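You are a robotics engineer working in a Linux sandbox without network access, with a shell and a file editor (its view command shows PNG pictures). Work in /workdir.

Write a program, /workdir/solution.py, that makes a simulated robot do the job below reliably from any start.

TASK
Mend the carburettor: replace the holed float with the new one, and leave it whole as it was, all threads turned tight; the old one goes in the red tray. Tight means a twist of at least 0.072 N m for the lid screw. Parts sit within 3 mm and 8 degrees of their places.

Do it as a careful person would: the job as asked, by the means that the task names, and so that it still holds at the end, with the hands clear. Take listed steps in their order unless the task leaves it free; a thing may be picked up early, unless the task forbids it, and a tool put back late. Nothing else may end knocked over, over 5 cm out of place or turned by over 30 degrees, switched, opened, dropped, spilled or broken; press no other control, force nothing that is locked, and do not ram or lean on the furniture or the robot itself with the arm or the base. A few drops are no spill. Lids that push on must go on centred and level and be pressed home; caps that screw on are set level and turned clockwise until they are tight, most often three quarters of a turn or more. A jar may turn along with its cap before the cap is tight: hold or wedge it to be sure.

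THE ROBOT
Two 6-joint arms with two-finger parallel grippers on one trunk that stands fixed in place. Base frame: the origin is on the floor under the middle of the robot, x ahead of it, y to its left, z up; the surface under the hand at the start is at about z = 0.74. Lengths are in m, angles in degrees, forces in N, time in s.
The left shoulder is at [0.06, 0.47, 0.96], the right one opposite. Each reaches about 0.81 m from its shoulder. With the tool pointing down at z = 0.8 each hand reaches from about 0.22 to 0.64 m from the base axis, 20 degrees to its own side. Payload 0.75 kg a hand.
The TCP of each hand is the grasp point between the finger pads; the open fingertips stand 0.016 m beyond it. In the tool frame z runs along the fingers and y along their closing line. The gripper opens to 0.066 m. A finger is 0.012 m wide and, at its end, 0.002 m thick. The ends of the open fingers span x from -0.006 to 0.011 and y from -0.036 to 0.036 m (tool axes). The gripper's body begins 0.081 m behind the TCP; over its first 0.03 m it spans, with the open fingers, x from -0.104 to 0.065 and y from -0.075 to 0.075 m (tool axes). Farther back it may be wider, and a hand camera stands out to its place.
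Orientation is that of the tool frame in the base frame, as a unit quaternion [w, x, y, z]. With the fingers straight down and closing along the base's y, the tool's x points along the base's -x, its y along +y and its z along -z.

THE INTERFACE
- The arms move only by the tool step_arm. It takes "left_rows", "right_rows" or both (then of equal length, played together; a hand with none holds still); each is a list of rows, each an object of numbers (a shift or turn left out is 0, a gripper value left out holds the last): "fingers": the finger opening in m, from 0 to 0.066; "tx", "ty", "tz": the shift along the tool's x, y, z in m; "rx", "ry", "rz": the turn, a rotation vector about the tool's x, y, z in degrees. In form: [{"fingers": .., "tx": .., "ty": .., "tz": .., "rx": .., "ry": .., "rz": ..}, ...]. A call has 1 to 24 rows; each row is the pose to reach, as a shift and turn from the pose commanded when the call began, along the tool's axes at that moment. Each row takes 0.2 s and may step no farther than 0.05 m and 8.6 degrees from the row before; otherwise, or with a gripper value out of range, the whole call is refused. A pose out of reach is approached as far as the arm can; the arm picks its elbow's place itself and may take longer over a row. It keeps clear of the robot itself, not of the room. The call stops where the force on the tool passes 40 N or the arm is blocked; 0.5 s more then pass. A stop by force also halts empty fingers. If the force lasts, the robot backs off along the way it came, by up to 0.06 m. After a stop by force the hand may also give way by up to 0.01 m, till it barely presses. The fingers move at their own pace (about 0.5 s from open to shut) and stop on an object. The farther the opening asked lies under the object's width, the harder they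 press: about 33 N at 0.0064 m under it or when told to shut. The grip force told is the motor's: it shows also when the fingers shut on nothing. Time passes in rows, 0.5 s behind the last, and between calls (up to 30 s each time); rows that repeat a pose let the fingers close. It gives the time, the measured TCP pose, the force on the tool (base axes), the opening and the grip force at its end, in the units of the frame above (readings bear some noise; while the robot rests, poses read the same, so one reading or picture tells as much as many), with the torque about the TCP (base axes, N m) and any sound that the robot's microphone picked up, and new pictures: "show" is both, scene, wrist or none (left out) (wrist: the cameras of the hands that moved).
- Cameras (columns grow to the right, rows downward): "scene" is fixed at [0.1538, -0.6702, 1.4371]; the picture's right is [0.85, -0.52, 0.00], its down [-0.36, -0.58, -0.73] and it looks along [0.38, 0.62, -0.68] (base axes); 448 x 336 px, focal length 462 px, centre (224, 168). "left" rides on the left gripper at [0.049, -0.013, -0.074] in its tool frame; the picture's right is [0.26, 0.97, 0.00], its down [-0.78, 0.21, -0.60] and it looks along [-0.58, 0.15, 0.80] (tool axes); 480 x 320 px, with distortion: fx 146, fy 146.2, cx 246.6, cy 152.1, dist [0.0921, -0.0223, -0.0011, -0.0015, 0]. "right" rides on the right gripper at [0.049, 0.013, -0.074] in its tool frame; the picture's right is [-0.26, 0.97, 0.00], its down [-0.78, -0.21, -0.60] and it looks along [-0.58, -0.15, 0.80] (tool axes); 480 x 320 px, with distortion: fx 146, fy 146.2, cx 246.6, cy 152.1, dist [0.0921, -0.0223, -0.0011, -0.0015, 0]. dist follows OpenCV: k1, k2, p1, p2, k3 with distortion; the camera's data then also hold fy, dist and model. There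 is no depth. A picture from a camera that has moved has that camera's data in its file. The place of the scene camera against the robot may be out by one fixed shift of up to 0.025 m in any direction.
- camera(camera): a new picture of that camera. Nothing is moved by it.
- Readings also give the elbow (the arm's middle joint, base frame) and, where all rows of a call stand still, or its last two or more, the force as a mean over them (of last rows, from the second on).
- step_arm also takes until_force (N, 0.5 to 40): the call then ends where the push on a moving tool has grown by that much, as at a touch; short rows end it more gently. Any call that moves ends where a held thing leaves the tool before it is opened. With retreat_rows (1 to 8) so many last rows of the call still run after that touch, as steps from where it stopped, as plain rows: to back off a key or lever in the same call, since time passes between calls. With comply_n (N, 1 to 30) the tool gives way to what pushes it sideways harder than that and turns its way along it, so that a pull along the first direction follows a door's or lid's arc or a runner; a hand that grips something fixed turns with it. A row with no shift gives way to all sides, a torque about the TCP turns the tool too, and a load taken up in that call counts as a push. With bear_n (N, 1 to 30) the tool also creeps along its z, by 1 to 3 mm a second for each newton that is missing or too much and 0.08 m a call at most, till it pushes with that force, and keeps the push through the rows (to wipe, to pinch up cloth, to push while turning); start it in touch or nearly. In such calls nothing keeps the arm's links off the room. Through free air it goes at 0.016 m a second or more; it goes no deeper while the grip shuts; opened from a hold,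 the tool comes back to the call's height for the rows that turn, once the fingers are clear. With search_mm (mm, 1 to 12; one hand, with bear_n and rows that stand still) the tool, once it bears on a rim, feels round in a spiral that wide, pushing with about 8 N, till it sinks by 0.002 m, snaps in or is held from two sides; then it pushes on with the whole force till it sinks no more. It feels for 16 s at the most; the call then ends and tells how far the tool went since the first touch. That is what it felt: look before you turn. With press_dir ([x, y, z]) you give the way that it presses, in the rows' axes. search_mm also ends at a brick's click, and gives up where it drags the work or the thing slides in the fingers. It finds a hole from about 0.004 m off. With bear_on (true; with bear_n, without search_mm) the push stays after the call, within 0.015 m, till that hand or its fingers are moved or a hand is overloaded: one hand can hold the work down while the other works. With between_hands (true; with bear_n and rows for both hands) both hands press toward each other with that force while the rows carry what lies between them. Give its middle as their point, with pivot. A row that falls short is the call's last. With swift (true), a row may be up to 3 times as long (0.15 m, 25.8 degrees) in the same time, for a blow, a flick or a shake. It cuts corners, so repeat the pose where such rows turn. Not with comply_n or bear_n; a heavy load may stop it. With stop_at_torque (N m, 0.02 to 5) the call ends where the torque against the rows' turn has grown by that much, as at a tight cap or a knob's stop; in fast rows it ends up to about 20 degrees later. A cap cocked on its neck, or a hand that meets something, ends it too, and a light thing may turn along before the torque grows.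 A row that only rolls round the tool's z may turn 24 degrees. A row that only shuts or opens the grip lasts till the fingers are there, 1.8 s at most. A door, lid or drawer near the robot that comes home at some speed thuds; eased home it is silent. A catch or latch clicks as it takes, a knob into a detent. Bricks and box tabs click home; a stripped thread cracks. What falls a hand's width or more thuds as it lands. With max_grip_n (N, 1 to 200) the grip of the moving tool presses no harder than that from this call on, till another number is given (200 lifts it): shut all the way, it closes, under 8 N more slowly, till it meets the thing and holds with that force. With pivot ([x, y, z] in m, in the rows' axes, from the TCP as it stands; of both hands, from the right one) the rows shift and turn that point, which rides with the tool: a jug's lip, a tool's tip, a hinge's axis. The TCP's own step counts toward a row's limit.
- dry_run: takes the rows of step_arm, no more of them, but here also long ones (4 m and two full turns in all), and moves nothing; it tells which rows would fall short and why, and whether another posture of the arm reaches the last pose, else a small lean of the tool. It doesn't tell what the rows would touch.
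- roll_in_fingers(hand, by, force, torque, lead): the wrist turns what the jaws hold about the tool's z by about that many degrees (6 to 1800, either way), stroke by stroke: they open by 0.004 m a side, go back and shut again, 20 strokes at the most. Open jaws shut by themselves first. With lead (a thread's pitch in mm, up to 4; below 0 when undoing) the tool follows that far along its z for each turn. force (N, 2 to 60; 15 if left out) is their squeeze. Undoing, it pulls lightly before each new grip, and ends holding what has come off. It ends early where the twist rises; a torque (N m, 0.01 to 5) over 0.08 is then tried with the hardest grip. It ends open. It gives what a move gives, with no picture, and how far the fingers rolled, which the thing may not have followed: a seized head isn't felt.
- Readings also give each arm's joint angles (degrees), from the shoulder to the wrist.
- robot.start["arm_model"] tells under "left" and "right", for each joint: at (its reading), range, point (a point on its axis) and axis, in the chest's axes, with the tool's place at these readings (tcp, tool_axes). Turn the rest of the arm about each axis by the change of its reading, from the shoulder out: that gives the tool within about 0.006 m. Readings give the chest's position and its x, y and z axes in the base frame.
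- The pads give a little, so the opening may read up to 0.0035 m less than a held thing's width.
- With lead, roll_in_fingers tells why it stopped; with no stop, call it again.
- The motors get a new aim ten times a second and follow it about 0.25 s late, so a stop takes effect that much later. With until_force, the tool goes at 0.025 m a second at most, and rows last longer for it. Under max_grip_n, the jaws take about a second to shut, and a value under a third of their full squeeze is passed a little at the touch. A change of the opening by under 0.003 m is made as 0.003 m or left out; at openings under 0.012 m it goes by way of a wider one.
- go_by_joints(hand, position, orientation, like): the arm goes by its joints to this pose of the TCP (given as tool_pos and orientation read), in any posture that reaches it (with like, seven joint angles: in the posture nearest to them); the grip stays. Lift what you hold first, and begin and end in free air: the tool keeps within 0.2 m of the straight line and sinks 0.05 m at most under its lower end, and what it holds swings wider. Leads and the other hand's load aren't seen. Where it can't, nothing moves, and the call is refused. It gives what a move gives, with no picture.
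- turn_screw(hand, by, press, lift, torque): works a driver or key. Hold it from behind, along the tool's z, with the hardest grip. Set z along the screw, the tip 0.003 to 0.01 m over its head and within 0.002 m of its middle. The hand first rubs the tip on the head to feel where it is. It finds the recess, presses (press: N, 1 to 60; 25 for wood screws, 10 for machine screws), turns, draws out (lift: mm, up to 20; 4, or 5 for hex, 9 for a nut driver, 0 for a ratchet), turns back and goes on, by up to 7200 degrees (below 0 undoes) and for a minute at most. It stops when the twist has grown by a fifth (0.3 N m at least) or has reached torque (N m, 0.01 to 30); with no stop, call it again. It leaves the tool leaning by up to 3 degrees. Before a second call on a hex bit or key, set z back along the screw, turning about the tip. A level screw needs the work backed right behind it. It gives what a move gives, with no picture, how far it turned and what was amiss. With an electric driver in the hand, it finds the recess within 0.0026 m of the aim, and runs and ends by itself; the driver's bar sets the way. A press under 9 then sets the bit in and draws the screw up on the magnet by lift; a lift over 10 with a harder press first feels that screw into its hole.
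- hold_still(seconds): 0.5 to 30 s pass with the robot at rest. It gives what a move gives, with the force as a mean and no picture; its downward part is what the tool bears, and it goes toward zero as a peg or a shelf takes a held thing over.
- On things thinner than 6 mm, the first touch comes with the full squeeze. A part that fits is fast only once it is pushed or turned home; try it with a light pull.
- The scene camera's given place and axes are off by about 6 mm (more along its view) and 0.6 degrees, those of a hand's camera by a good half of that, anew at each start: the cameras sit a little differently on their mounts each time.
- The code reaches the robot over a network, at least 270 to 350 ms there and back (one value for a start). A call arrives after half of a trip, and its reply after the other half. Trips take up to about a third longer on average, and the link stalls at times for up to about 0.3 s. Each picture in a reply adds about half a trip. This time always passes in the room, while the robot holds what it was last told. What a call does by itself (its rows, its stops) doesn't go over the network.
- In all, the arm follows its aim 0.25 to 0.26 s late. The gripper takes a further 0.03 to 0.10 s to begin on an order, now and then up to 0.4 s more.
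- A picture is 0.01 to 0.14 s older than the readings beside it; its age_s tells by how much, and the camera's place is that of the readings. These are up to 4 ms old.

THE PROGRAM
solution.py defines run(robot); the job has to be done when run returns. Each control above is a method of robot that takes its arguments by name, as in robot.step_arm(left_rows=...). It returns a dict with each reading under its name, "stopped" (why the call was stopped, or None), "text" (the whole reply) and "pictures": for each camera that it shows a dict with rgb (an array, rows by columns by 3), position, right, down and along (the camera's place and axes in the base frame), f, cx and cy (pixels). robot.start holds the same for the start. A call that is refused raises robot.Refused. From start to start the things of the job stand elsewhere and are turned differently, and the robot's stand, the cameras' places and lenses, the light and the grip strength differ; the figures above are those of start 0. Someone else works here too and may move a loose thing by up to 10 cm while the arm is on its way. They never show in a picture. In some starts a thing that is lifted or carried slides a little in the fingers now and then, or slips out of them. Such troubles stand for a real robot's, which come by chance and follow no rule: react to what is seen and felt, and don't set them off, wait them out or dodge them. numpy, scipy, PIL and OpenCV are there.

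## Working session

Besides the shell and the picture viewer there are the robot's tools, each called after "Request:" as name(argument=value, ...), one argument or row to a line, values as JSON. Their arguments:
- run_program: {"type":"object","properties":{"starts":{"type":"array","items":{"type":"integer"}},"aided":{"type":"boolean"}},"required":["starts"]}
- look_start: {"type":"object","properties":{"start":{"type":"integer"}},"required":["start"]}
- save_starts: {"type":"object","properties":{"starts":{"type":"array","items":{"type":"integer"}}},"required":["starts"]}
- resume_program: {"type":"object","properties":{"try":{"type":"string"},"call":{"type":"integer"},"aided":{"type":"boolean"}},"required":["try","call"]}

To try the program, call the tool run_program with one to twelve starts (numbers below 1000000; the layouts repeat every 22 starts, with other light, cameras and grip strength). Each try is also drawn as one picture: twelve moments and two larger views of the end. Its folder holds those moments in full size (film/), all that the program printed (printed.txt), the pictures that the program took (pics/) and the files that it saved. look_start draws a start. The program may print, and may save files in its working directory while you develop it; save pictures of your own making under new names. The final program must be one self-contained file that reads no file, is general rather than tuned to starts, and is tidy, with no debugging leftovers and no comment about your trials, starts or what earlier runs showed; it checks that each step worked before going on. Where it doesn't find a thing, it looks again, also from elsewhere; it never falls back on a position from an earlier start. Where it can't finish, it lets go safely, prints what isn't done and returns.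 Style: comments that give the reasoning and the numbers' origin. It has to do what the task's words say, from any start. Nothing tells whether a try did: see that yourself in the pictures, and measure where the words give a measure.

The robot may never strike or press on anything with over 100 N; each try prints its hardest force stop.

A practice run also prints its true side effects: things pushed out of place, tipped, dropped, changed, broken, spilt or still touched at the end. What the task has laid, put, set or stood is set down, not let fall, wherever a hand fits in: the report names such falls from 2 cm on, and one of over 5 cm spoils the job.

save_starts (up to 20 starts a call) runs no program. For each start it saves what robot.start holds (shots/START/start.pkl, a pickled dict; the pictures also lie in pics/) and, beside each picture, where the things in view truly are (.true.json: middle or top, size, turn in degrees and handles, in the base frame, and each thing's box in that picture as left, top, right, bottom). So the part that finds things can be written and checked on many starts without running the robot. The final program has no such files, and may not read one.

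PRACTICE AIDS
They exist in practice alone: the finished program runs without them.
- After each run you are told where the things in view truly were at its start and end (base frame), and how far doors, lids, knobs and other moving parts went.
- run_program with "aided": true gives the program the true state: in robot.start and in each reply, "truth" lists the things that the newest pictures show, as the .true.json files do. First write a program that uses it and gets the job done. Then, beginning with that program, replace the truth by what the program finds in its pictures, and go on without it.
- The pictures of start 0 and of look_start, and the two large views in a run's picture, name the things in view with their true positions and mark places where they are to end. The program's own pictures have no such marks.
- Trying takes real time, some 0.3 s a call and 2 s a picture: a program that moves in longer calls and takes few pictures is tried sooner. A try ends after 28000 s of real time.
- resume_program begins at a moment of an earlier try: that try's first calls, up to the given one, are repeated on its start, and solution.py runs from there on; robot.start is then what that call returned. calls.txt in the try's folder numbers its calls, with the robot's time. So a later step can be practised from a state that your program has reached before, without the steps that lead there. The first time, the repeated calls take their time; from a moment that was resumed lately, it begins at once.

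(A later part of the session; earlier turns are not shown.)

```bash
cd /workdir && cat src/f_job.py
```

```text
# -------------------------------------------------------------------- the job

class Job:
    """Takes the carburettor apart and puts it together again, one arm at a time."""

    STEEPEST = 38          # lean of the fingers, in degrees, at which the hand still clears the bench
    STEEPEST_IN_BORE = 24  # and at which they still fit into the chamber beside the float's stem
    STROKE = 88.0          # degrees; further round, the fingers would meet the lid's boss
    RISE = Screw.PITCH * STROKE / 360

    def __init__(self, robot):
        self.arms = [Arm(robot, "right"), Arm(robot, "left")]
        self.bench = Bench()
        self.arm = None  # the one that is over the bench
        self.calibrated = []
        self.block_home = None

    # -- arms

    def park(self, arm):
        """Draw an arm back to its own side, well over the bench."""
        point = np.array([0.25, 0.38 * arm.side, BENCH_HEIGHT + 0.26]) - arm.origin + arm.error[6:9]
        arm.travel(hand_pose(point, 0))

    def use(self, arm):
        """Make room for an arm, and calibrate it the first time."""
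        if arm is not self.arm:
            self.park(next(other for other in self.arms if other is not arm))
            self.arm = arm
        if arm not in self.calibrated:
            self.calibrate(arm)
            self.calibrated.append(arm)
        return arm

    def calibrate(self, arm):
        """Find the camera's place on the hand, and then the hand's place by the carburettor."""
        points = [(0, 0)] if self.calibrated else [(0.46, -0.1), (0.46, -0.25), (0.46, 0.05), (0.36, -0.1)]
        nominal, matched = arm.mount, 0.0
        for swing, point in itertools.product((0, 35 * arm.side), points):
            arm.travel(arm.view_of(point, 0.22, swing))
            if matched < 0.6:
                shots = []
                for opening in (OPEN, 0.042, 0.02):
                    arm.set_fingers(opening)
                    shots.append((arm.look(), arm.opening))
                arm.mount, matched = fit_mount(nominal, shots)
            if self.bench.find_carburettor(arm):
                break
        else:
            raise Failure("the carburettor is nowhere to be seen")
        # Views from other sides tell the joints' offsets from one another.
        for height, swing in ((0.17, -50 * arm.side), (0.15, 0), (0.19, 40 * arm.side)):
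            arm.travel(arm.view_of((0, 0), height, swing))
            if not self.bench.look(arm).located and not self.bench.find_carburettor(arm):
                raise Failure("the carburettor cannot be made out from close by")

    def survey(self):
        bench, (right, left) = self.bench, self.arms
        self.use(right)
        left.origin = right.origin - right.error[6:9]
        for point in bench.VIEWS[1:4]:
            right.travel(right.view_of(point, 0.2))
            picture = bench.look(right)
            for thing in (bench.tray, bench.new_float, bench.block):
                bench.spot(right, picture, thing)
        for thing in (bench.tray, bench.new_float, bench.block):
            if thing.pose is None:
                bench.find(right, thing)

    def persist(self, step, *arguments):
        """Do a step, and after a mishap free the hand and begin it again."""
        for _ in range(5):
            try:
                return step(*arguments)
            except Mishap as mishap:
                trouble = mishap
                print(f"Trying again: {mishap}.")
                self.free_hand()
        raise Failure(str(trouble))

    def free_hand(self):
        """Set down whatever the hand holds, and raise it."""
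        arm = self.arm
        for screw in self.bench.screws:
            screw.rest = None
        if not arm.held:
            arm.set_fingers(max(arm.opening, 0.014))
        arm.move(arm.within_reach(shift(z=0.02) @ arm.tool()), pace=0.006)
        if arm.held and arm.held not in self.bench.screws:
            self.set_aside(arm, [arm])

    # -- carrying

    def hand_yaw(self, arm, thing, T):
        """How the hand is turned at a thing's pose: leaning outward then reaches farthest."""
        bearing = arm.bearing(T[:3, 3])
        if thing is self.bench.lid and max(arm.distance([T[:2, 3], (0, 0)])) < UPRIGHT_REACH + 0.015:
            return yaw_of(T) - 90 * arm.side  # the camera is then over an ear, and sees how the lid is turned
        if thing is self.bench.block:
            # The jaws span it only crosswise, but turn it square from 20 degrees off.
            off = wrap(yaw_of(T) - bearing, 180)
            play = 0 if arm.distance(T[:3, 3]) < UPRIGHT_REACH else 20
            return bearing + off - np.clip(off, -play, play)
        return bearing

    def lean_for(self, arm, thing, T):
        """The least lean at which an arm can lift a thing straight up from a pose, and some to spare."""
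        yaw = self.hand_yaw(arm, thing, T)
        point = thing.grip_point(T) + (0, 0, 0.045)
        for lean in range(0, self.STEEPEST + 1, 2):
            if arm.posture(hand_pose(point, yaw, lean, thing.pad)) is not None:
                return lean + 2 * (lean > 0)
        return np.inf

    def grip(self, arm, thing, T):
        """Shut the fingers on a thing that stands at a pose, and note how it sits in them."""
        arm.set_fingers(0)
        if abs(arm.opening - thing.width) > 0.0025:
            arm.set_fingers(thing.opening)
            raise Mishap(f"the fingers missed the {thing.name}")
        thing.hold = self.hold_of(arm, thing, T)
        thing.pose, thing.seated, arm.held = None, False, thing

    def hold_of(self, arm, thing, T):
        """The pads centre a thing and bring its axis into their plane."""
        tool = arm.tool()
        point = apply(inverse(tool), thing.grip_point(T)) * (1, 0, 1)
        lean = np.degrees(np.arctan2(-tool[2, 0], -tool[2, 2]))
        yaw = yaw_of(T) - yaw_of(tool @ DOWN)
        if thing is self.bench.block:
            yaw = 180 * round(yaw / 180)
        return shift(*point) @ DOWN @ turn("y", lean) @ turn("z", yaw) @ shift(z=-thing.grip_height)

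    def release(self, arm):
        """Open the fingers and lift them off; returns the thing."""
        thing, arm.held = arm.held, None
        T = arm.tool() @ thing.hold
        thing.yaw = yaw_of(T)
        thing.pose = shift(*T[:3, 3]) @ turn("z", thing.yaw)
        arm.set_fingers(min(thing.opening, thing.width + 0.014))
        arm.move(arm.within_reach(shift(z=0.025) @ arm.tool(), thing.pad), pace=0.005)
        return thing

    def pick(self, arm, thing, lean):
        bench, planned = self.bench, thing.pose

        def target(height):
            point = thing.grip_point(thing.pose) + (0, 0, height)
            return hand_pose(point, self.hand_yaw(arm, thing, thing.pose), lean, thing.pad)

        def check():
            picture = bench.look(arm)
            if thing.seated or thing is bench.old_float:
                return
            if not bench.spot(arm, picture, thing):
                bench.find(arm, thing)
                raise Mishap(f"the {thing.name} was not where it had been")
            if np.linalg.norm((thing.pose - planned)[:3, 3]) > 0.02:
                raise Mishap(f"the {thing.name} has been moved")

        self.use(arm)
        arm.travel(arm.within_reach(target(0.075), thing.pad), fingers=thing.opening)
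        check()
        arm.move(target(0.028), pace=0.01)
        check()
        arm.settle(target(0.022), 1.2 * MM, 2.5 * MM)
        arm.move(target(0), pace=0.004)
        arm.settle(target(0), 1.5 * MM, 1.2 * MM, tries=4)
        lifted = target(0.045)
        self.grip(arm, thing, thing.pose)
        arm.move(lifted, pace=0.005)

    def holding_at(self, arm, T, yaw=None):
        """The tool's pose that brings the held thing to T, or turned about T's axis so that the hand has `yaw`."""
        tool = T @ inverse(arm.held.hold)
        if yaw is not None:
            tool = T @ turn("z", yaw - yaw_of(tool @ DOWN)) @ inverse(arm.held.hold)
        return tool

    def lower(self, arm, target, beyond):
        """Bring the held thing down until it rests; returns how far above the target that is."""
        for _ in range(3):  # the joints' friction alone can feel like a touch
            before = arm.tool()[2, 3]
            arm.move(shift(z=-beyond) @ target, pace=0.002, until_force=5)
            height = arm.tool()[2, 3] - target[2, 3]
            if height < 1.5 * MM or before - arm.tool()[2, 3] < 0.5 * MM:
                break
        return height

    def set_down(self, arm, T, yaw):
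        target = self.holding_at(arm, T, yaw)
        arm.move(arm.within_reach(shift(z=0.012) @ target, arm.held.pad), pace=0.01)
        self.lower(arm, arm.within_reach(target, arm.held.pad), 0.008)
        return self.release(arm)

    def set_aside(self, arm, arms):
        """Stand the held thing on a free spot that the given arms can reach."""
        bench, thing, spot = self.bench, arm.held, None
        for point in bench.VIEWS:
            last, spot = spot, bench.free_spot(thing, arms)
            if spot is None:
                arm.travel(arm.view_of(point, 0.2))
            elif last is not None and np.linalg.norm((spot - last)[:3, 3]) < 0.03:
                break  # it is still free when seen from above it
            else:
                above = self.holding_at(arm, shift(z=0.115) @ spot, self.hand_yaw(arm, thing, spot))
                arm.travel(arm.within_reach(above))
            bench.look(arm)
        if spot is None:
            raise Failure(f"there is no room to set the {thing.name} down")
        self.set_down(arm, spot, self.hand_yaw(arm, thing, spot))

    def put_in_tray(self, arm):
        bench, tray = self.bench, self.bench.tray
        for _ in range(3):
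            planned = tray.pose
            yaw = arm.bearing(planned[:3, 3])
            arm.travel(arm.within_reach(self.holding_at(arm, shift(z=0.09) @ planned, yaw)))
            if not bench.spot(arm, bench.look(arm), tray):
                bench.find(arm, tray)
            if np.linalg.norm((tray.pose - planned)[:3, 3]) < 0.02:
                break
        floor = tray.pose @ shift(z=TRAY_FLOOR * MM)
        if arm.posture(self.holding_at(arm, floor, yaw)) is None:
            floor = shift(*-0.02 * unit(arm.offset(floor[:3, 3]))) @ floor  # 8 mm are still left to the wall
        if arm.posture(self.holding_at(arm, floor, yaw)) is None:
            raise Mishap("the tray is out of this hand's reach")
        self.set_down(arm, floor, yaw)

    def fit_in(self, arm, seat, depth, yaw):
        """Lower the held thing straight into the chamber, which it enters by `depth`."""
        bench, thing = self.bench, arm.held

        def target(height):
            return arm.within_reach(self.holding_at(arm, shift(z=height) @ seat, yaw), thing.pad)

        arm.travel(target(depth + 0.025))
        bench.fit_hold(arm, bench.look(arm))
        for _ in range(4):
            arm.move(target(depth + 0.008), pace=0.006)
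            picture = bench.look(arm)
            bench.fit_hold(arm, picture)
            arm.settle(target(depth + 0.005), 0.7 * MM, 1.5 * MM, 0.7, tries=15)
            if picture.located and self.lower(arm, target(0), 0.005) < 2.5 * MM:
                self.release(arm)
                thing.pose, thing.seated = seat, True
                return
        raise Mishap(f"the {thing.name} will not go in")

    def carry(self, thing, goal, put):
        """Bring a thing to the pose goal() and put(arm) it there; by way of the bench if no arm reaches both."""
        for _ in range(3):
            if thing.pose is None:
                self.bench.find(self.arm, thing)
            leans = {arm: (self.lean_for(arm, thing, thing.pose), self.lean_for(arm, thing, goal()))
                     for arm in self.arms}
            arm = min(self.arms, key=lambda a: max(leans[a]) + 5 * (a is not self.arm))
            in_bore = thing.seated or np.linalg.norm(goal()[:2, 3]) < MM
            if max(leans[arm]) <= (self.STEEPEST_IN_BORE if in_bore else self.STEEPEST):
                self.pick(arm, thing, max(leans[arm]))
                return put(arm)
            self.move_aside(thing, [min(self.arms, key=lambda a: leans[a][1])])
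        raise Failure(f"neither arm can bring the {thing.name} to its place")

    def move_aside(self, thing, takers):
        """Move a thing to a free spot within easy reach of the arms that will need it."""
        if thing.pose is None:
            self.bench.find(self.arm, thing)
        leans = {arm: self.lean_for(arm, thing, thing.pose) for arm in self.arms}
        arm = min(self.arms, key=lambda a: leans[a] + 5 * (a is not self.arm))
        arms = [a for a in self.arms if a is arm or a in takers]
        spot, lean = self.bench.free_spot(thing, arms), leans[arm]
        if spot is not None:
            lean = max(lean, self.lean_for(arm, thing, spot))
        if np.isinf(lean):
            raise Failure(f"the {thing.name} is out of reach")
        self.pick(arm, thing, lean)
        self.set_aside(arm, arms)

    # -- screws

    def at_head(self, arm, screw, hole, height, yaw, lean=0.0):
        """The fingers round a screw's head that stands `height` over a hole."""
        point = screw.grip_point(shift(z=height) @ hole)
        target = arm.within_reach(hand_pose(point, yaw, lean, screw.pad), screw.pad)
        # Leaning lowers a corner of the open fingertips, 7 mm from their middle.
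        return shift(z=0.007 * np.sin(np.radians(tilt_of(target @ DOWN)))) @ target

    def approach(self, arm, target, opening):
        """Bring the open fingers to a pose just over a screw, without brushing it."""
        if np.linalg.norm(arm.miss(target)[3:5]) > 0.025:
            arm.travel(shift(z=0.02) @ target, fingers=opening)
            self.bench.look(arm)
        else:
            arm.set_fingers(opening)
            rise = (target - arm.tool())[2, 3]
            if rise > 0.004:
                arm.move(shift(z=rise) @ arm.tool(), pace=0.004)
        arm.move(target, pace=0.006)

    def inspect(self, arm, screw):
        """Look at a screw in the lid from close above, and measure how far its head stands out."""
        bench, hole = self.bench, self.bench.lid_hole(screw)
        screw.rest = None
        for yaw in (-90, -70, -110):
            self.approach(arm, self.at_head(arm, screw, hole, 0.014, yaw * arm.side), screw.opening)
            picture = bench.look(arm)
            lift = bench.head_lift(arm, picture, hole)
            if picture.located and lift is not None:
                screw.lift = float(np.clip(lift, 0, Screw.TRAVEL))
                return lift
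        raise Failure(f"the {screw.name} cannot be seen in the lid")

    def straddle(self, arm, screw, hole):
        """Lower the open fingers on either side of a screw's head until their tips rest; returns whether they do.

        Only 2.8 mm of the head are straight-sided, and touch gives the height better than sight does.
        """
        yaw = -90 * arm.side
        arm.settle(self.at_head(arm, screw, hole, 0.013, yaw), 1.0 * MM, 3 * MM)
        arm.move(self.at_head(arm, screw, hole, -0.0025, yaw), pace=0.003, touching=True)
        arm.ease()
        return arm.miss(self.at_head(arm, screw, hole, 0, yaw))[5] < 0.0015

    def regrip(self, arm, screw, sense):
        """Bring the open fingers round a screw's head, ready for a stroke."""
        hole, yaw = self.bench.lid_hole(screw), -90 * arm.side - sense * self.STROKE / 2
        upright = self.at_head(arm, screw, hole, 0, yaw)
        for _ in range(8):
            if screw.rest is None:
                if arm.miss(upright)[5] < 0.008:
                    self.inspect(arm, screw)
                if not self.straddle(arm, screw, hole):
                    self.inspect(arm, screw)
                    continue
                screw.rest = apply(arm.tool(), screw.pad)[2]
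            arm.swivel(screw.pad, hole[:3, 3], yaw - yaw_of(arm.tool() @ DOWN), screw.opening)
            off = apply(arm.tool(), screw.pad) - np.r_[hole[:2, 3], screw.rest]
            if (np.linalg.norm(off[:2]) < 2.5 * MM and -1.5 * MM < off[2] < 0.6 * MM + 0.4 * screw.lift
                    and tilt_of(inverse(upright) @ arm.tool()) < 2.5):
                return
            screw.rest = None
        raise Mishap(f"the fingers will not settle round the {screw.name}")

    def wind(self, arm, screw, sense, strokes, pace=20.0):
        """Turn a screw by strokes of the wrist: anticlockwise for sense 1, clockwise for -1."""
        spot, missed = self.bench.lid_hole(screw)[:3, 3], 0
        while strokes > 0:
            self.regrip(arm, screw, sense)
            arm.swivel(screw.pad, spot, sense * self.STROKE, 0, pace)
            if abs(arm.opening - screw.width) < 1.2 * MM:
                strokes -= 1
                screw.lift = float(np.clip(screw.lift + sense * self.RISE, 0, Screw.TRAVEL))
            else:
                screw.rest, missed = None, missed + 1
                if missed > 6:
                    raise Mishap(f"the fingers keep missing the {screw.name}")

    def draw_out(self, arm, screw):
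        """Pull lightly on a screw while turning it; returns whether it came."""
        hole = self.bench.lid_hole(screw)
        self.regrip(arm, screw, 1)
        arm.swivel(screw.pad, hole[:3, 3], self.STROKE - 25, 0)
        low, point = arm.tool(), apply(arm.tool(), screw.pad)
        screw.hold, screw.rest = self.hold_of(arm, screw, hole @ shift(z=Screw.TRAVEL)), None
        # The arm is soft, about 1 N a millimetre, so a thread that still holds just keeps it down.
        arm.move(shift(*point) @ shift(z=0.008) @ turn("z", 20) @ shift(*-point) @ low, pace=0.003)
        gripped = arm.opening > screw.width / 2
        if gripped and arm.tool()[2, 3] - low[2, 3] > 0.004:
            screw.seated, arm.held = False, screw
            arm.move(arm.within_reach(shift(z=0.012) @ arm.tool(), screw.pad), pace=0.004)
            return True
        if gripped:
            arm.move(shift(z=(low - arm.tool())[2, 3]) @ arm.tool(), pace=0.003)
        return False

    def plant(self, arm, screw, hole, refresh):
        """Stand the held screw in hole(). The play is about a millimetre, so it may take several pecks."""
        bench = self.bench
        yaw = -90 * arm.side

        def target(height):
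            T = shift(*hole(screw)[:3, 3]) @ shift(z=height + SHANK * MM)
            return arm.within_reach(self.holding_at(arm, T, yaw), apply(screw.hold, (0, 0, -SHANK * MM)))

        def depth():
            return (hole(screw)[:3, 3] - apply(arm.tool() @ screw.hold, (0, 0, -SHANK * MM)))[2]

        for _ in range(3):
            planned = hole(screw)
            arm.travel(target(0.045))
            refresh(bench.look(arm))
            if np.linalg.norm((hole(screw) - planned)[:3, 3]) < 0.02:
                break
        for _ in range(12):
            arm.move(target(0.007), pace=0.008)
            picture = bench.look(arm)
            refresh(picture)
            bench.fit_hold(arm, picture)
            arm.settle(target(0.003), 0.5 * MM, 1 * MM, tries=15)
            arm.move(target(-0.005), pace=0.002)
            if depth() > 0.002:
                arm.move(target(-0.009), pace=0.002)
                if depth() > 0.0045:
                    self.release(arm).pose = None
                    return
            arm.move(shift(z=0.008) @ arm.tool(), pace=0.004)
        raise Failure(f"the {screw.name} will not go into its hole")

    def see_block(self, picture):
        if not self.bench.spot(self.arm, picture, self.bench.block):
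            self.bench.find(self.arm, self.bench.block)

    def unscrew(self, arm, screw):
        """Undo a screw until it comes away in the fingers."""
        for _ in range(8):
            lift = self.inspect(arm, screw)
            if lift > 0.9 * MM:
                break
            self.wind(arm, screw, 1, 3, pace=4.0)  # a tight screw gives way only slowly to fingers
            self.wind(arm, screw, 1, 9)
        else:
            raise Failure(f"the {screw.name} will not come undone")
        for _ in range(8):
            self.wind(arm, screw, 1, max(round((Screw.TRAVEL - screw.lift) / self.RISE), 0) + 2)
            if self.draw_out(arm, screw):
                return
        raise Failure(f"the {screw.name} will not come out")

    def take_out(self, screw):
        """Unscrew a screw and stand it in the block."""
        arm = self.use(screw.arm)
        if screw.seated:
            self.unscrew(arm, screw)
        self.plant(arm, screw, self.bench.block_hole, self.see_block)
        screw.parked = True

    def fetch(self, arm, screw):
        """Take a screw from the block."""
        bench, yaw = self.bench, -90 * arm.side
        for height in (0.05, 0.05, 0.05, 0.016):
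            target = self.at_head(arm, screw, bench.block_hole(screw), height, yaw)
            if np.linalg.norm(arm.miss(target)[3:5]) > 0.02:
                arm.travel(target, fingers=screw.opening)
            elif height < 0.05:
                arm.move(target, screw.opening, pace=0.008)
            else:
                continue
            self.see_block(bench.look(arm))
        hole = bench.block_hole(screw)
        if not self.straddle(arm, screw, hole):
            raise Mishap(f"the fingers landed on the {screw.name}")
        self.grip(arm, screw, hole @ shift(z=BLOCK_LIFT * MM))
        screw.parked = False
        arm.move(shift(z=0.02) @ arm.tool(), pace=0.003)

    def put_back(self, screw):
        """Take a screw from the block and stand it in its hole in the lid."""
        arm = self.use(screw.arm)
        if screw.parked:
            self.fetch(arm, screw)
        self.plant(arm, screw, self.bench.lid_hole, lambda picture: None)
        screw.seated, screw.lift = True, Screw.TRAVEL

    def tighten(self, screw):
        """Run a screw down until its head is on the lid, and then turn it tight."""
        arm = self.use(screw.arm)
        for _ in range(8):
            if self.inspect(arm, screw) < 0.7 * MM:
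                break
            self.wind(arm, screw, -1, max(round(screw.lift / self.RISE) - 2, 4))
        else:
            raise Failure(f"the {screw.name} does not go down its thread")
        self.wind(arm, screw, -1, 8)
        grip = arm.grip
        self.wind(arm, screw, -1, int(np.clip(6 + 2.5 * (33 - grip), 6, 40)), pace=4.0)
        self.inspect(arm, screw)

    # -- steps

    def choose_arms(self):
        """Give each screw to an arm that reaches it upright, and bring the block within their reach."""
        bench = self.bench
        for screw in bench.screws:
            point = bench.lid_hole(screw)[:3, 3]
            screw.arm = min(self.arms, key=lambda arm: max(arm.distance(point), 0.6))
        arms = [screw.arm for screw in bench.screws]
        if max(arm.distance(bench.block.pose[:3, 3]) for arm in arms) > UPRIGHT_REACH + 0.015:
            self.block_home = bench.block.pose if self.block_home is None else self.block_home
            self.move_aside(bench.block, arms)

    def remove_lid(self):
        self.move_aside(self.bench.lid, [])

    def remove_old_float(self):
        bench = self.bench
        self.carry(bench.old_float, lambda: bench.tray.pose, self.put_in_tray)

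    def fit_new_float(self):
        seat, depth = shift(z=CHAMBER_FLOOR * MM), (RIM - CHAMBER_FLOOR) * MM
        self.carry(self.bench.new_float, lambda: seat, lambda arm: self.fit_in(arm, seat, depth, arm.bearing((0, 0))))

    def replace_lid(self):
        bench = self.bench
        self.carry(bench.lid, lambda: SEAT, lambda arm: self.fit_in(arm, SEAT, SPIGOT * MM, None))
        arm = self.arm
        # From here the camera looks straight down on the lid, which shows clear of the fingers.
        arm.move(arm.within_reach(hand_pose((0, -0.035 * arm.side, 0.125), -90 * arm.side)), 0.03)
        if not bench.check_lid(arm):
            raise Mishap("the lid does not sit square on the chamber")

    def return_block(self):
        block, home = self.bench.block, self.block_home

        def put(arm):
            yaw = self.hand_yaw(arm, block, home)
            arm.travel(arm.within_reach(self.holding_at(arm, shift(z=0.06) @ home, yaw)))
            self.set_down(arm, home, yaw)

        if home is not None:
            self.carry(block, lambda: home, put)

    def steps(self):
        right, left = self.bench.screws
        return [
            ("find the carburettor and the parts", self.survey),
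            ("bring the screw block within reach", self.choose_arms),
            ("take the right screw out", self.take_out, right),
            ("take the left screw out", self.take_out, left),
            ("lift the lid off", self.remove_lid),
            ("put the holed float in the red tray", self.remove_old_float),
            ("put the new float in the chamber", self.fit_new_float),
            ("put the lid back on", self.replace_lid),
            ("put the left screw back", self.put_back, left),
            ("put the right screw back", self.put_back, right),
            ("tighten the right screw", self.tighten, right),
            ("tighten the left screw", self.tighten, left),
            ("put the screw block back", self.return_block),
        ]


def run(robot):
    job = Job(robot)
    steps = job.steps()
    try:
        while steps:
            job.persist(*steps[0][1:])
            steps.pop(0)
        print("The carburettor is mended.")
    except (Failure, robot.Refused) as trouble:
        print(f"Giving up: {trouble}. Not done: " + "; ".join(step[0] for step in steps) + ".")
    try:
        job.free_hand()
        job.park(job.arm)
    except (Failure, robot.Refused) as trouble:
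        print(f"The hand could not be drawn back: {trouble}.")
```

```bash
cd /workdir && cat exp/harness.py tools/mk.py tools/st.py; ls runs | tail; ls runs/046*
```

```text
# ======================= development harness (not part of the final program)
import pickle, io, base64, zlib, functools, traceback
np.set_printoptions(precision=1, suppress=True, linewidth=220)
class H: truth=[]; n=0; time=0; origin=None; pics=0; job=None; depth=0
class Counted:
    def __init__(s,robot): s.__dict__['r']=robot
    def __getattr__(s,k):
        v=getattr(s.r,k)
        if k in('start','Refused'): return v
        def f(**a):
            H.n+=1; r=v(**a); H.time=r.get('time',H.time); H.reply=r
            if r.get('truth') and k=='camera': H.truth=r['truth']
            if k!='camera' and (r.get('sound') or (r.get('stopped') and 'until_force' not in a)): say('!!',r.get('sound'),r.get('stopped'))
            return r
        return f
def say(*a): print(f'{H.n:4d} {H.time:6.0f} '+' '*H.depth,*a)
def mm(T): return (T[:3,3]*1000).round(1)
def show(T): return f"{mm(T)} yaw {yaw_of(T@DOWN):.0f} lean {tilt_of(T@DOWN):.1f}"
TN={'lid':'float chamber lid','holed float':'holed float','new float':'new float','screw block':'screw block','red tray':'red tray','left screw':'lid screw','right screw':'lid screw'}
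MID={'lid':17,'holed float':26,'new float':26,'screw block':6,'red tray':11,'left screw':-2.7,'right screw':-2.7}
def vs(thing,T):
    if T is None: return 'None'
    c=apply(T,(0,0,MID[thing.name]*MM))*1000
    s=f'{thing.name} est {c} y{yaw_of(T):.0f} t{tilt_of(T):.0f}'
    ts=[t for t in H.truth if t['name']==TN[thing.name] and 'centre' in t]
    if ts and H.origin is not None:
        t=min(ts,key=lambda t:np.linalg.norm((np.array(t['centre'])-H.origin)*1000-c))
        s+=f" ERR {c-(np.array(t['centre'])-H.origin)*1000} true y{t['yaw']:.0f} t{t['tilt']}"
    return s
def after(cls,name,f):
    g=getattr(cls,name)
    @functools.wraps(g)
    def w(*a,**k):
        r=g(*a,**k); f(r,*a,**k); return r
    setattr(cls,name,w)
def traced(cls,name):
    g=getattr(cls,name)
    @functools.wraps(g)
    def w(s,*a,**k):
        say('>',name,*[getattr(x,'name',getattr(x,'hand',x if isinstance(x,(int,float)) else '')) for x in a]); H.depth+=1
        try: return g(s,*a,**k)
        finally: H.depth-=1
    setattr(cls,name,w)
_look=Arm.look
def look(arm):
    p=_look(arm); p.before=arm.tool(); p.n=H.n
    cv2.imwrite(f'p{H.n:04d}.png',p.rgb[:,:,::-1].astype(np.uint8))
    if H.origin is None:
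        for t in H.truth:
            if t['name']=='float chamber lid' and 'centre' in t: H.origin=np.r_[t['centre'][:2],.74]
    return p
Arm.look=look
def dumps(obj):
    class P(pickle.Pickler):
        def persistent_id(s,o):
            if isinstance(o,Counted): return 'robot'
            if isinstance(o,type) and globals().get(o.__name__) is o: return o.__name__
    b=io.BytesIO(); P(b).dump(obj); return zlib.compress(b.getvalue())
def loads(b,robot=None):
    class U(pickle.Unpickler):
        def persistent_load(s,i): return robot if i=='robot' else globals()[i]
    return U(io.BytesIO(zlib.decompress(b))).load()
def on_locate(f,b,arm,p,reaches): p.fit=f
after(Bench,'locate',on_locate)
def on_look(p,b,arm):
    say('look',arm.hand[0],show(arm.tool()),f'{p.fit.matched}/{p.fit.seen}',p.located,'corr',(arm.tool()-p.before)[:3,3]*1000,round(angle_of(inverse(p.before)@arm.tool()),1))
    open(f'p{H.n:04d}.st','wb').write(dumps((b,arm,{k:v for k,v in p.__dict__.items() if k not in('rgb','names','fit')},H.truth,H.origin)))
after(Bench,'look',on_look)
after(Bench,'find_carburettor',lambda r,b,arm:say('carb',r,arm.hand,(arm.origin-arm.error[6:9])*1000,arm.error[:6]))
after(Bench,'spot',lambda r,b,arm,p,t:say('spot',r,vs(t,t.pose) if r else t.name))
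after(Bench,'fit_hold',lambda r,b,arm,p:say('hold',r,apply(arm.held.hold,(0,0,arm.held.grip_height))*1000,vs(arm.held,arm.tool()@arm.held.hold)))
def on_lift(r,b,arm,p,h):
    s=b.screws[int(h[1,3]>0)]; say('lift',None if r is None else round(r*1000,1),'expected',round(s.lift*1000,1),vs(s,h@shift(z=r or 0)))
after(Bench,'head_lift',on_lift)
after(Bench,'check_lid',lambda r,b,arm:say('lid check',r,vs(b.lid,b.lid.pose)))
after(Job,'straddle',lambda r,j,arm,s,h:say('straddle',r,(apply(arm.tool(),s.pad)-h[:3,3])*1000))
_swivel=Arm.swivel
def swivel(arm,point,spot,deg,fingers,pace=20.):
    r=_swivel(arm,point,spot,deg,fingers,pace)
    if VERB: say('sw',round(deg),(apply(arm.tool(),point)-spot)*1000,round(tilt_of(arm.tool()@DOWN),1),arm.opening,np.round(r[arm.hand+'_ft_force']))
    return r
Arm.swivel=swivel
VERB=0
def on_wind(r,j,arm,s,sense,n,pace=20):
    if H.origin is not None and (pace<20 or n==8):
        arm.robot.camera(camera=arm.hand); say('  wound',round(arm.grip,1),vs(s,j.bench.lid_hole(s)))
after(Job,'wind',on_wind)
after(Bench,'free_spot',lambda r,b,t,a:say('free',None if r is None else mm(r)))
after(Job,'lower',lambda r,j,arm,T,b:say('lowered',round(r*1000,1),'miss',arm.miss(T)[3:]*1000))
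after(Job,'grip',lambda r,j,arm,t,T:say('grip',arm.opening,arm.grip,show(arm.tool()),apply(t.hold,(0,0,t.grip_height))*1000))
after(Job,'draw_out',lambda r,j,arm,s:say('draw',r,arm.opening,show(arm.tool())))
_fm=fit_mount
def fit_mount(n,s):
    r=_fm(n,s); say('mount',(r[0]-n)[:3,3]*1000,round(r[1],2)); return r
for n in 'use park calibrate pick set_down set_aside put_in_tray fit_in move_aside plant wind release free_hand'.split():
    if n!='use': traced(Job,n)
traced(Bench,'find')
_settle=Arm.settle
def settle(arm,T,*a,**k):
    n=H.n; r=_settle(arm,T,*a,**k)
    if not r: say('unsettled',H.n-n,arm.miss(T)[3:]*1000,np.degrees(arm.miss(T)[:3]))
    return r
Arm.settle=settle
_move=Arm.move
def move(arm,T,fingers=None,pace=.025,**k):
    before=arm.tool(); r=_move(arm,T,fingers,pace,**k)
    if arm.held is not None and isinstance(arm.held,Screw) and pace==.002:
        tip=lambda T:apply(T@arm.held.hold,(0,0,-.01))*1000
        say('peck from',tip(before)-tip(T),'to',tip(arm.tool())-tip(T))
    return r
Arm.move=move
CP=None; STOP=99
_run=run
def run(robot):
    robot=Counted(robot)
    if CP: job,k0,H.n,H.origin=loads(base64.b64decode(CP),robot)
    else: job,k0=Job(robot),0
    H.job=job
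    try:
        for k,step in enumerate(job.steps()):
            if k<k0: continue
            if k>=STOP: return
            open(f'cp{k:02d}_{H.n}.st','wb').write(dumps((job,k,H.n,H.origin)))
            say('=====',k,step[0]); job.persist(*step[1:])
        say('DONE')
    except (Failure,robot.Refused) as e:
        say('FAILED',repr(e)); print(traceback.format_exc()[-900:])
    job.free_hand(); job.park(job.arm)
_ease=Arm.ease
def ease(arm):
    z=arm.tool()[2,3]; f=H.reply[arm.hand+'_ft_force']; l=arm.lead.copy(); _ease(arm)
    if VERB: say('ease',round((arm.tool()[2,3]-z)*1000,2),f,H.reply[arm.hand+'_ft_force'],l.round(2).tolist())
Arm.ease=ease
import sys,glob,base64
s=''.join(open(f).read() for f in sorted(glob.glob('/workdir/src/*.py')))
a=sys.argv[1:]
if a!=['final']:
    s+=open('/workdir/exp/harness.py').read()
    for x in a:
        if x.endswith('.st'): s+=f"CP={base64.b64encode(open(x,'rb').read())!r}\n"
        elif '=' in x: s+=x+'\n'
        else: s+=open(f'/workdir/exp/{x}.py').read()
open('/workdir/solution.py','w').write(s); compile(s,'s','exec')
import sys; sys.path.insert(0,'/workdir/tools')
from core import *
import io,zlib
def loads(b,robot=None):
    class U(pickle.Unpickler):
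        def persistent_load(s,i): return robot if i=='robot' else globals()[i]
    return U(io.BytesIO(zlib.decompress(b))).load()
def state(run,n):
    f=glob.glob(f'/workdir/runs/{run:03d}_*/p{n:04d}.st')[0]
    b,arm,attrs,truth,origin=loads(open(f,'rb').read())
    p=Picture.__new__(Picture); p.__dict__.update(attrs); p.rgb=cv2.imread(f[:-2]+'png')[:,:,::-1].astype(np.float32)
    p.names=colour_names(p,arm.camera())
    return b,arm,p,truth,origin
def around(p,T,r=30):
    u,v=p.project(T[:3,3][None])[0].astype(int)
    return (max(u-r,0),max(v-r,0),u+r,v+r)
037_start0
038_start44
039_start0
040_start0
041_start0
042_start0
043_start0
044_start0
045_start0
046_start0
calls.txt
cp02_23.st
film
film.png
p0026.png
p0026.st
p0028.png
p0028.st
p0039.png
p0039.st
p0055.png
p0055.st
p0076.png
p0076.st
p0084.png
p0084.st
p0095.png
p0095.st
p0102.png
p0102.st
p0115.png
p0115.st
p0133.png
p0133.st
p0143.png
p0143.st
p0145.png
p0145.st
pics
printed.txt
solution.py
```

```bash
cd /workdir && cat runs/046_start0/printed.txt | cut -c1-220 | tail -120; cat tools/core.py; cat tools/t9.py
```

```text
  28     46  lift -0.4 expected 0.0 right screw est [  0.  -31.   65.9] y0 t0 ERR [ 0.   0.  -0.1] true y-90 t0
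  28     46  > wind right right screw 1 3
  32     53   ease 0.18 [-2.8, -2.7, 7.9] [-0.5, -1.1, -2.1] [0.36, 0.76, 0.84, -0.29, -0.77, 0.62]
  32     53   straddle True [-0.6  0.9  3.6]
  33     55   sw -45 [-0.6 -0.3  3.9] 0.7 0.0141 [-4. -3.  3.]
  34     60   sw 88 [-0.1 -0.9  4.6] 1.0 0.0074 [-4. -1.  0.]
  35     63   sw -89 [-0.8 -0.   4.7] 0.6 0.0147 [-4. -2.  2.]
  39     69   look r [  1.1 -27.5 102.3] yaw 90 lean 0.5 106/107 True corr [ 0.   0.3 -0.1] 0.1
  39     69   lift 0.1 expected 0.2 right screw est [  0.  -31.   66.4] y0 t0 ERR [ 0.   0.  -0.6] true y-4 t0
  43     76   ease 0.89 [1.1, 0.1, 2.8] [-0.8, -0.7, -3.2] [0.28, 1.03, 0.4, 0.09, -0.17, 0.23]
  43     76   straddle True [-0.1 -0.4  4.5]
  44     78   sw -44 [-0.1 -0.5  4.9] 0.9 0.0144 [-0.  0. -1.]
  45     84   sw 88 [-0.3 -0.4  5.2] 0.5 0.0074 [ 0.  1. -0.]
  46     86   sw -89 [-0.1  0.6  5.2] 0.9 0.0144 [ 2.  2. -0.]
  47     92   sw 88 [-0.9  0.   5.2] 0.6 0.007 [1. 2. 1.]
  48     92     wound 32.9 right screw est [  0.  -31.   66.3] y0 t0 ERR [ 0.   0.  -0.7] true y170 t0
  48     92  > wind right right screw 1 9
  49     95   sw -88 [0.  0.3 5.3] 0.9 0.0141 [ 2.  2. -2.]
  50     98   sw 88 [-0.9 -0.   5.5] 0.5 0.0077 [ 2.  2. -0.]
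  51    100   sw -89 [ 1.4 -0.4  5.5] 1.3 0.0134 [ 1.  1. -2.]
  55    106   look r [  0.1 -27.3 103.5] yaw 90 lean 0.3 98/101 True corr [-0.4  0.3 -0.1] 0.2
  55    106   lift 0.7 expected 0.6 right screw est [  0. -31.  67.] y0 t0 ERR [ 0.  0. -0.] true y-103 t0
  59    114   ease 0.45 [-0.7, -1.2, 5.7] [-0.1, 0.5, -3.2] [0.04, 0.86, 0.67, -0.21, -0.44, 0.32]
  59    114   straddle True [0.1 0.8 3.9]
  60    115   sw -44 [-0.5  0.2  3.9] 0.4 0.0138 [0. 1. 0.]
  61    118   sw 88 [-0.2 -0.4  4.3] 1.0 0.0077 [-0. -0.  2.]
  62    120   sw -89 [-0.4 -0.   4.3] 0.4 0.0141 [-1.  2.  2.]
  63    123   sw 88 [-0.4 -0.3  4.7] 1.1 0.0077 [0. 1. 2.]
  64    125   sw -88 [-0.4  0.3  4.5] 0.2 0.0138 [0. 1. 0.]
  65    128   sw 88 [-0.5 -0.3  4.7] 1.1 0.0077 [-2. -0. -0.]
  66    130   sw -89 [0.3 0.2 4.6] 0.3 0.0138 [1. 1. 0.]
  67    132   sw 88 [-0.6 -0.2  4.7] 1.2 0.0077 [-2. -2. -0.]
  68    135   sw -89 [0.2 0.  4.8] 0.1 0.0138 [ 0.  0. -1.]
  69    137   sw 88 [-0.7  0.2  5. ] 1.3 0.0077 [-4. -2.  2.]
  70    139   sw -88 [-0.2 -0.7  5. ] 0.2 0.0138 [-3. -2.  0.]
  71    142   sw 88 [-0.2 -0.5  5.2] 1.2 0.0077 [-2. -2.  0.]
  72    144   sw -88 [-0.5 -0.5  5.3] 0.3 0.0138 [-1. -2. -1.]
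  76    150   look r [  1.1 -28.2 101.8] yaw 90 lean 0.5 102/106 True corr [ 0.   0.2 -0.1] 0.1
  76    150   lift 1.7 expected 1.7 right screw est [  0. -31.  68.] y0 t0 ERR [ 0.  0. -0.] true y63 t0
  79    156   ease 0.54 [1.7, 1.2, 4.6] [-0.1, -1.2, -3.2] [0.16, 1.02, 0.35, 0.16, -0.04, 0.07]
  79    156   straddle True [ 0.9 -0.5  3.9]
  80    158   sw -44 [0.1 0.2 5.2] 0.7 0.0138 [ 0.  0. -1.]
  84    164   look r [ -0.8 -27.1 101. ] yaw 90 lean 0.2 100/102 True corr [-0.1  0.4 -0. ] 0.1
  84    164   lift 1.6 expected 1.7 right screw est [  0.  -31.   67.9] y0 t0 ERR [ 0.   0.  -0.1] true y63 t0
  87    170   ease -0.14 [-0.5, 1.6, 4.4] [1.2, 1.0, -3.6] [-0.34, 1.03, 0.41, 0.17, -0.12, 0.21]
  87    170   straddle True [ 0.8 -0.4  3.6]
  88    172   sw -44 [-0.5 -0.1  3.5] 0.6 0.0141 [-1. -0. -0.]
  89    174   sw 88 [-0.2 -0.3  3.8] 0.6 0.0077 [1. 1. 0.]
  90    177   sw -89 [-0.6  0.4  3.9] 0.4 0.0138 [-2. -0. -1.]
  91    179   sw 88 [-0.2 -0.2  4.1] 0.7 0.0077 [ 1.  1. -0.]
  95    185  look r [  1.7 -26.7 102.5] yaw 90 lean 0.4 100/102 True corr [-0.2  0.2  0. ] 0.1
  95    185  lift 2.4 expected 1.9 right screw est [  0.  -31.   68.7] y0 t0 ERR [ 0.   0.  -0.3] true y-121 t0
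  95    185  > wind right right screw 1 8
  98    191   ease 2.15 [1.6, -0.2, 3.6] [-1.7, 0.2, -1.8] [0.18, 0.76, 0.84, -0.05, -0.4, -0.07]
  98    191   straddle False [2.2 1.8 5.5]
 102    196   look r [ -0.3 -28.  102.4] yaw 90 lean 0.1 99/100 True corr [-0.1  0.1 -0.1] 0.0
 102    196   lift 2.1 expected 2.4 right screw est [  0.  -31.   68.4] y0 t0 ERR [ 0.   0.  -0.6] true y-121 t0
 104    201   ease 1.03 [1.4, -0.1, 3.0] [-0.4, -1.1, -3.0] [0.17, 0.79, 0.76, -0.11, -0.6, -0.1]
 104    201   straddle True [-0.2  0.5  4.3]
 105    203   sw -44 [-1.3  0.2  5. ] 0.3 0.0138 [-2. -0. -1.]
 106    205   sw 88 [ 0.2 -0.9  4.9] 1.0 0.0077 [ 2.  2. -1.]
 107    208   sw -88 [-0.5  0.1  5.1] 0.3 0.0138 [-1. -0. -1.]
 108    210   sw 88 [-0.1 -0.5  5.3] 1.2 0.0077 [-1.  0.  0.]
 109    213   sw -88 [-0.4  0.1  5.4] 0.2 0.0138 [ 0. -0. -3.]
 110    215   sw 88 [-0.4 -0.3  5.8] 1.3 0.0077 [-1. -1.  1.]
 111    218   sw -88 [-0.6  0.5  6.5] 0.2 0.0138 [ 0.  0. -1.]
 115    224   look r [ -0.1 -27.3 101.5] yaw 90 lean 0.3 100/101 True corr [-0.1  0.1  0. ] 0.1
 115    224   lift 2.5 expected 2.6 right screw est [  0.  -31.   68.8] y0 t0 ERR [ 0.   0.  -0.2] true y146 t0
 117    228   ease 1.41 [1.6, 0.8, 1.9] [-1.6, -0.7, -3.2] [0.16, 0.83, 0.78, -0.27, -0.48, 0.27]
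 117    228   straddle True [0.4 1.8 5.2]
 118    230   sw -44 [ 0.3 -0.8  5.4] 0.8 0.0138 [ 2.  1. -1.]
 119    232   sw 88 [-0.3 -0.5  5.6] 1.2 0.0077 [2. 1. 1.]
 120    235   sw -88 [ 0.  -0.3  5.6] 0.8 0.0138 [-2. -2. -0.]
 121    237   sw 88 [-0.2 -0.3  5.8] 1.2 0.0077 [-0. -2. -0.]
 122    240   sw -88 [-0.   0.1  6.4] 0.7 0.0138 [ 1. -0. -0.]
 123    242   sw 88 [-0.6  0.   6.4] 1.3 0.0077 [-1.  1.  2.]
 124    245   sw -88 [0.  0.  6.5] 0.8 0.0138 [-2. -1. -1.]
 125    247   sw 88 [-0.7 -0.1  6.6] 1.4 0.0077 [-2. -0.  0.]
 126    250   sw -88 [ 0.2 -0.   6.6] 0.9 0.0138 [-2. -2. -2.]
 127    252   sw 88 [ 0.1 -0.5  7.2] 1.3 0.0077 [2. 1. 0.]
 128    252     wound 33.7 right screw est [  0.  -31.   66.3] y0 t0 ERR [ 0.   0.  -3.7] true y-127 t0
 129    255  sw -88 [-0.3  0.4  7.2] 0.8 0.0138 [-1. -1. -2.]
 133    261  look r [  0.  -27.5 102.6] yaw 90 lean 0.1 100/101 True corr [-0.1  0.  -0.2] 0.0
 133    261  lift 3.6 expected 3.4 right screw est [  0.  -31.   69.9] y0 t0 ERR [ 0.   0.  -0.1] true y-127 t0
 135    266  ease 0.12 [1.5, 1.0, 4.4] [-1.7, -1.5, -2.8] [0.03, 0.86, 0.64, 0.02, -0.33, 0.23]
 135    266  straddle True [1.  0.1 3.4]
 136    268  sw -45 [-0.4  0.2  3.7] 0.5 0.0141 [1. 2. 2.]
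 137    270  sw 63 [ 0.1 -0.2  3.8] 0.3 0.0077 [2. 1. 0.]
 139    274  draw True 0.0077 [ -1.6 -28.7 108. ] yaw 131 lean 0.2
 139    274  > plant right right screw  
 143    281   look r [  55.9 -132.3   80.4] yaw 89 lean 0.1 0/0 False corr [0. 0. 0.] 0.0
 143    281   spot True screw block est [  60.7 -118.2    7.8] y70 t0 ERR [-0.3 -1.2  1.8] true y-110 t0
 145    284   look r [  55.4 -131.4   45.3] yaw 89 lean 0.2 0/0 False corr [0. 0. 0.] 0.0
 145    284   spot True screw block est [  60.2 -118.7    8.7] y70 t0 ERR [-0.8 -1.7  2.7] true y-110 t0
 145    284   hold True [ 3.5 -0.  10.5] right screw est [  55.4 -133.2   28.6] y-21 t15 ERR [-0.6 -0.2  0.6] true y-84 t0
 146    284  FAILED Refused('row 2 steps farther than a row can; nothing moved')
 1 * MM, tries=15)
    ~~~~~~~~~~^^^^^^^^^^^^^^^^^^^^^^^^^^^^^^^^^^^^^^^^^^^
  File "solution.py", line 1721, in settle
    n=H.n; r=_settle(arm,T,*a,**k)
             ~~~~~~~^^^^^^^^^^^^^^
  File "solution.py", line 773, in settle
    self.drive([change * 0.3, change], [lead] * 2)
    ~~~~~~~~~~^^^^^^^^^^^^^^^^^^^^^^^^^^^^^^^^^^^^
  File "solution.py", line 702, in drive
    reply = self.play(rows, **options)
  File "solution.py", line 681, in play
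    reply = self.robot.step_arm(**{self.hand + "_rows": rows}, **options)
  File "solution.py", line 1632, in f
    H.n+=1; r=v(**a); H.time=r.get('time',H.time); H.reply=r
              ~^^^^^
           ~~~~~~~~~~~~^^
Refused: row 2 steps farther than a row can; nothing moved

 146    284  > free_hand
 147    287  > park right
import glob,pickle,sys,os
for f in sorted(glob.glob('/workdir/src/*.py')):
    exec(compile(open(f).read(),f,'exec'),globals())
np.set_printoptions(precision=3, suppress=True, linewidth=170)
def load(f): return pickle.load(open(f,'rb'))
def draw(pic,solids,count,sc=4,crop=None,reach=2,gamma=.8):
    im=cv2.resize((255*(pic.rgb[:,:,::-1]/255)**gamma).astype(np.uint8),None,fx=sc,fy=sc,interpolation=cv2.INTER_CUBIC)
    for s,T in solids:
        pr,sh,n=silhouette(pic,s,T,1.5)
        for p in pic.project(apply(T,on_solid(s,pr,sh))): 
            q=np.clip((p+.5)*sc,-9,9999).astype(int); cv2.circle(im,tuple(q),0 if not s.outline else 1,(255,255,255) if not s.outline else (0,0,255),-1)
    if count:
        o,pr,sh,m,n,ok=outline_points(pic,solids,count,reach)
        for p in m[ok]: cv2.circle(im,tuple(((p+.5)*sc).astype(int)),1,(0,255,0),-1)
    if crop: im=im[crop[1]*sc:crop[3]*sc,crop[0]*sc:crop[2]*sc]
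    return im
def grid(ims,cols):
    h=max(i.shape[0] for i in ims);w=max(i.shape[1] for i in ims)
    ims=[np.pad(i,((0,h-i.shape[0]),(0,w-i.shape[1]),(0,0))) for i in ims]
    while len(ims)%cols: ims.append(np.zeros_like(ims[0]))
    return np.vstack([np.hstack(ims[i:i+cols]) for i in range(0,len(ims),cols)])
def picof(f):
    d=load(f); p=Picture.__new__(Picture); p.rgb=d['rgb'].astype(np.float32); p.focal,p.centre,p.dist=d['lens']; p.size=np.array(p.rgb.shape[1::-1]); p.read=d['read']
    d['fingers']=[(s,inverse(d['mount'])@shift(y=side*d['opening']/2)) for side,ss in FINGERS.items() for s in ss]
    d['cam']=d['tool']@d['mount']
    return p,d
from st import *
ims=[]
for r,n in ((46,143),(46,145),(40,269),(40,271),(40,418),(40,533),(40,542),(40,548),(40,583),(40,581)):
  try:
    b,arm,p,truth,o=state(r,n)
  except Exception as e: print(n,e); continue
  T=inverse(arm.mount)@arm.held.hold
  im=draw(p,[(s,T) for s in SCREW],0,sc=7,crop=around(p,T,19)); cv2.putText(im,f'{r}:{n}',(3,15),0,.5,(0,255,255)); ims.append(im)
cv2.imwrite('/workdir/view/a.png',grid(ims,5))
```

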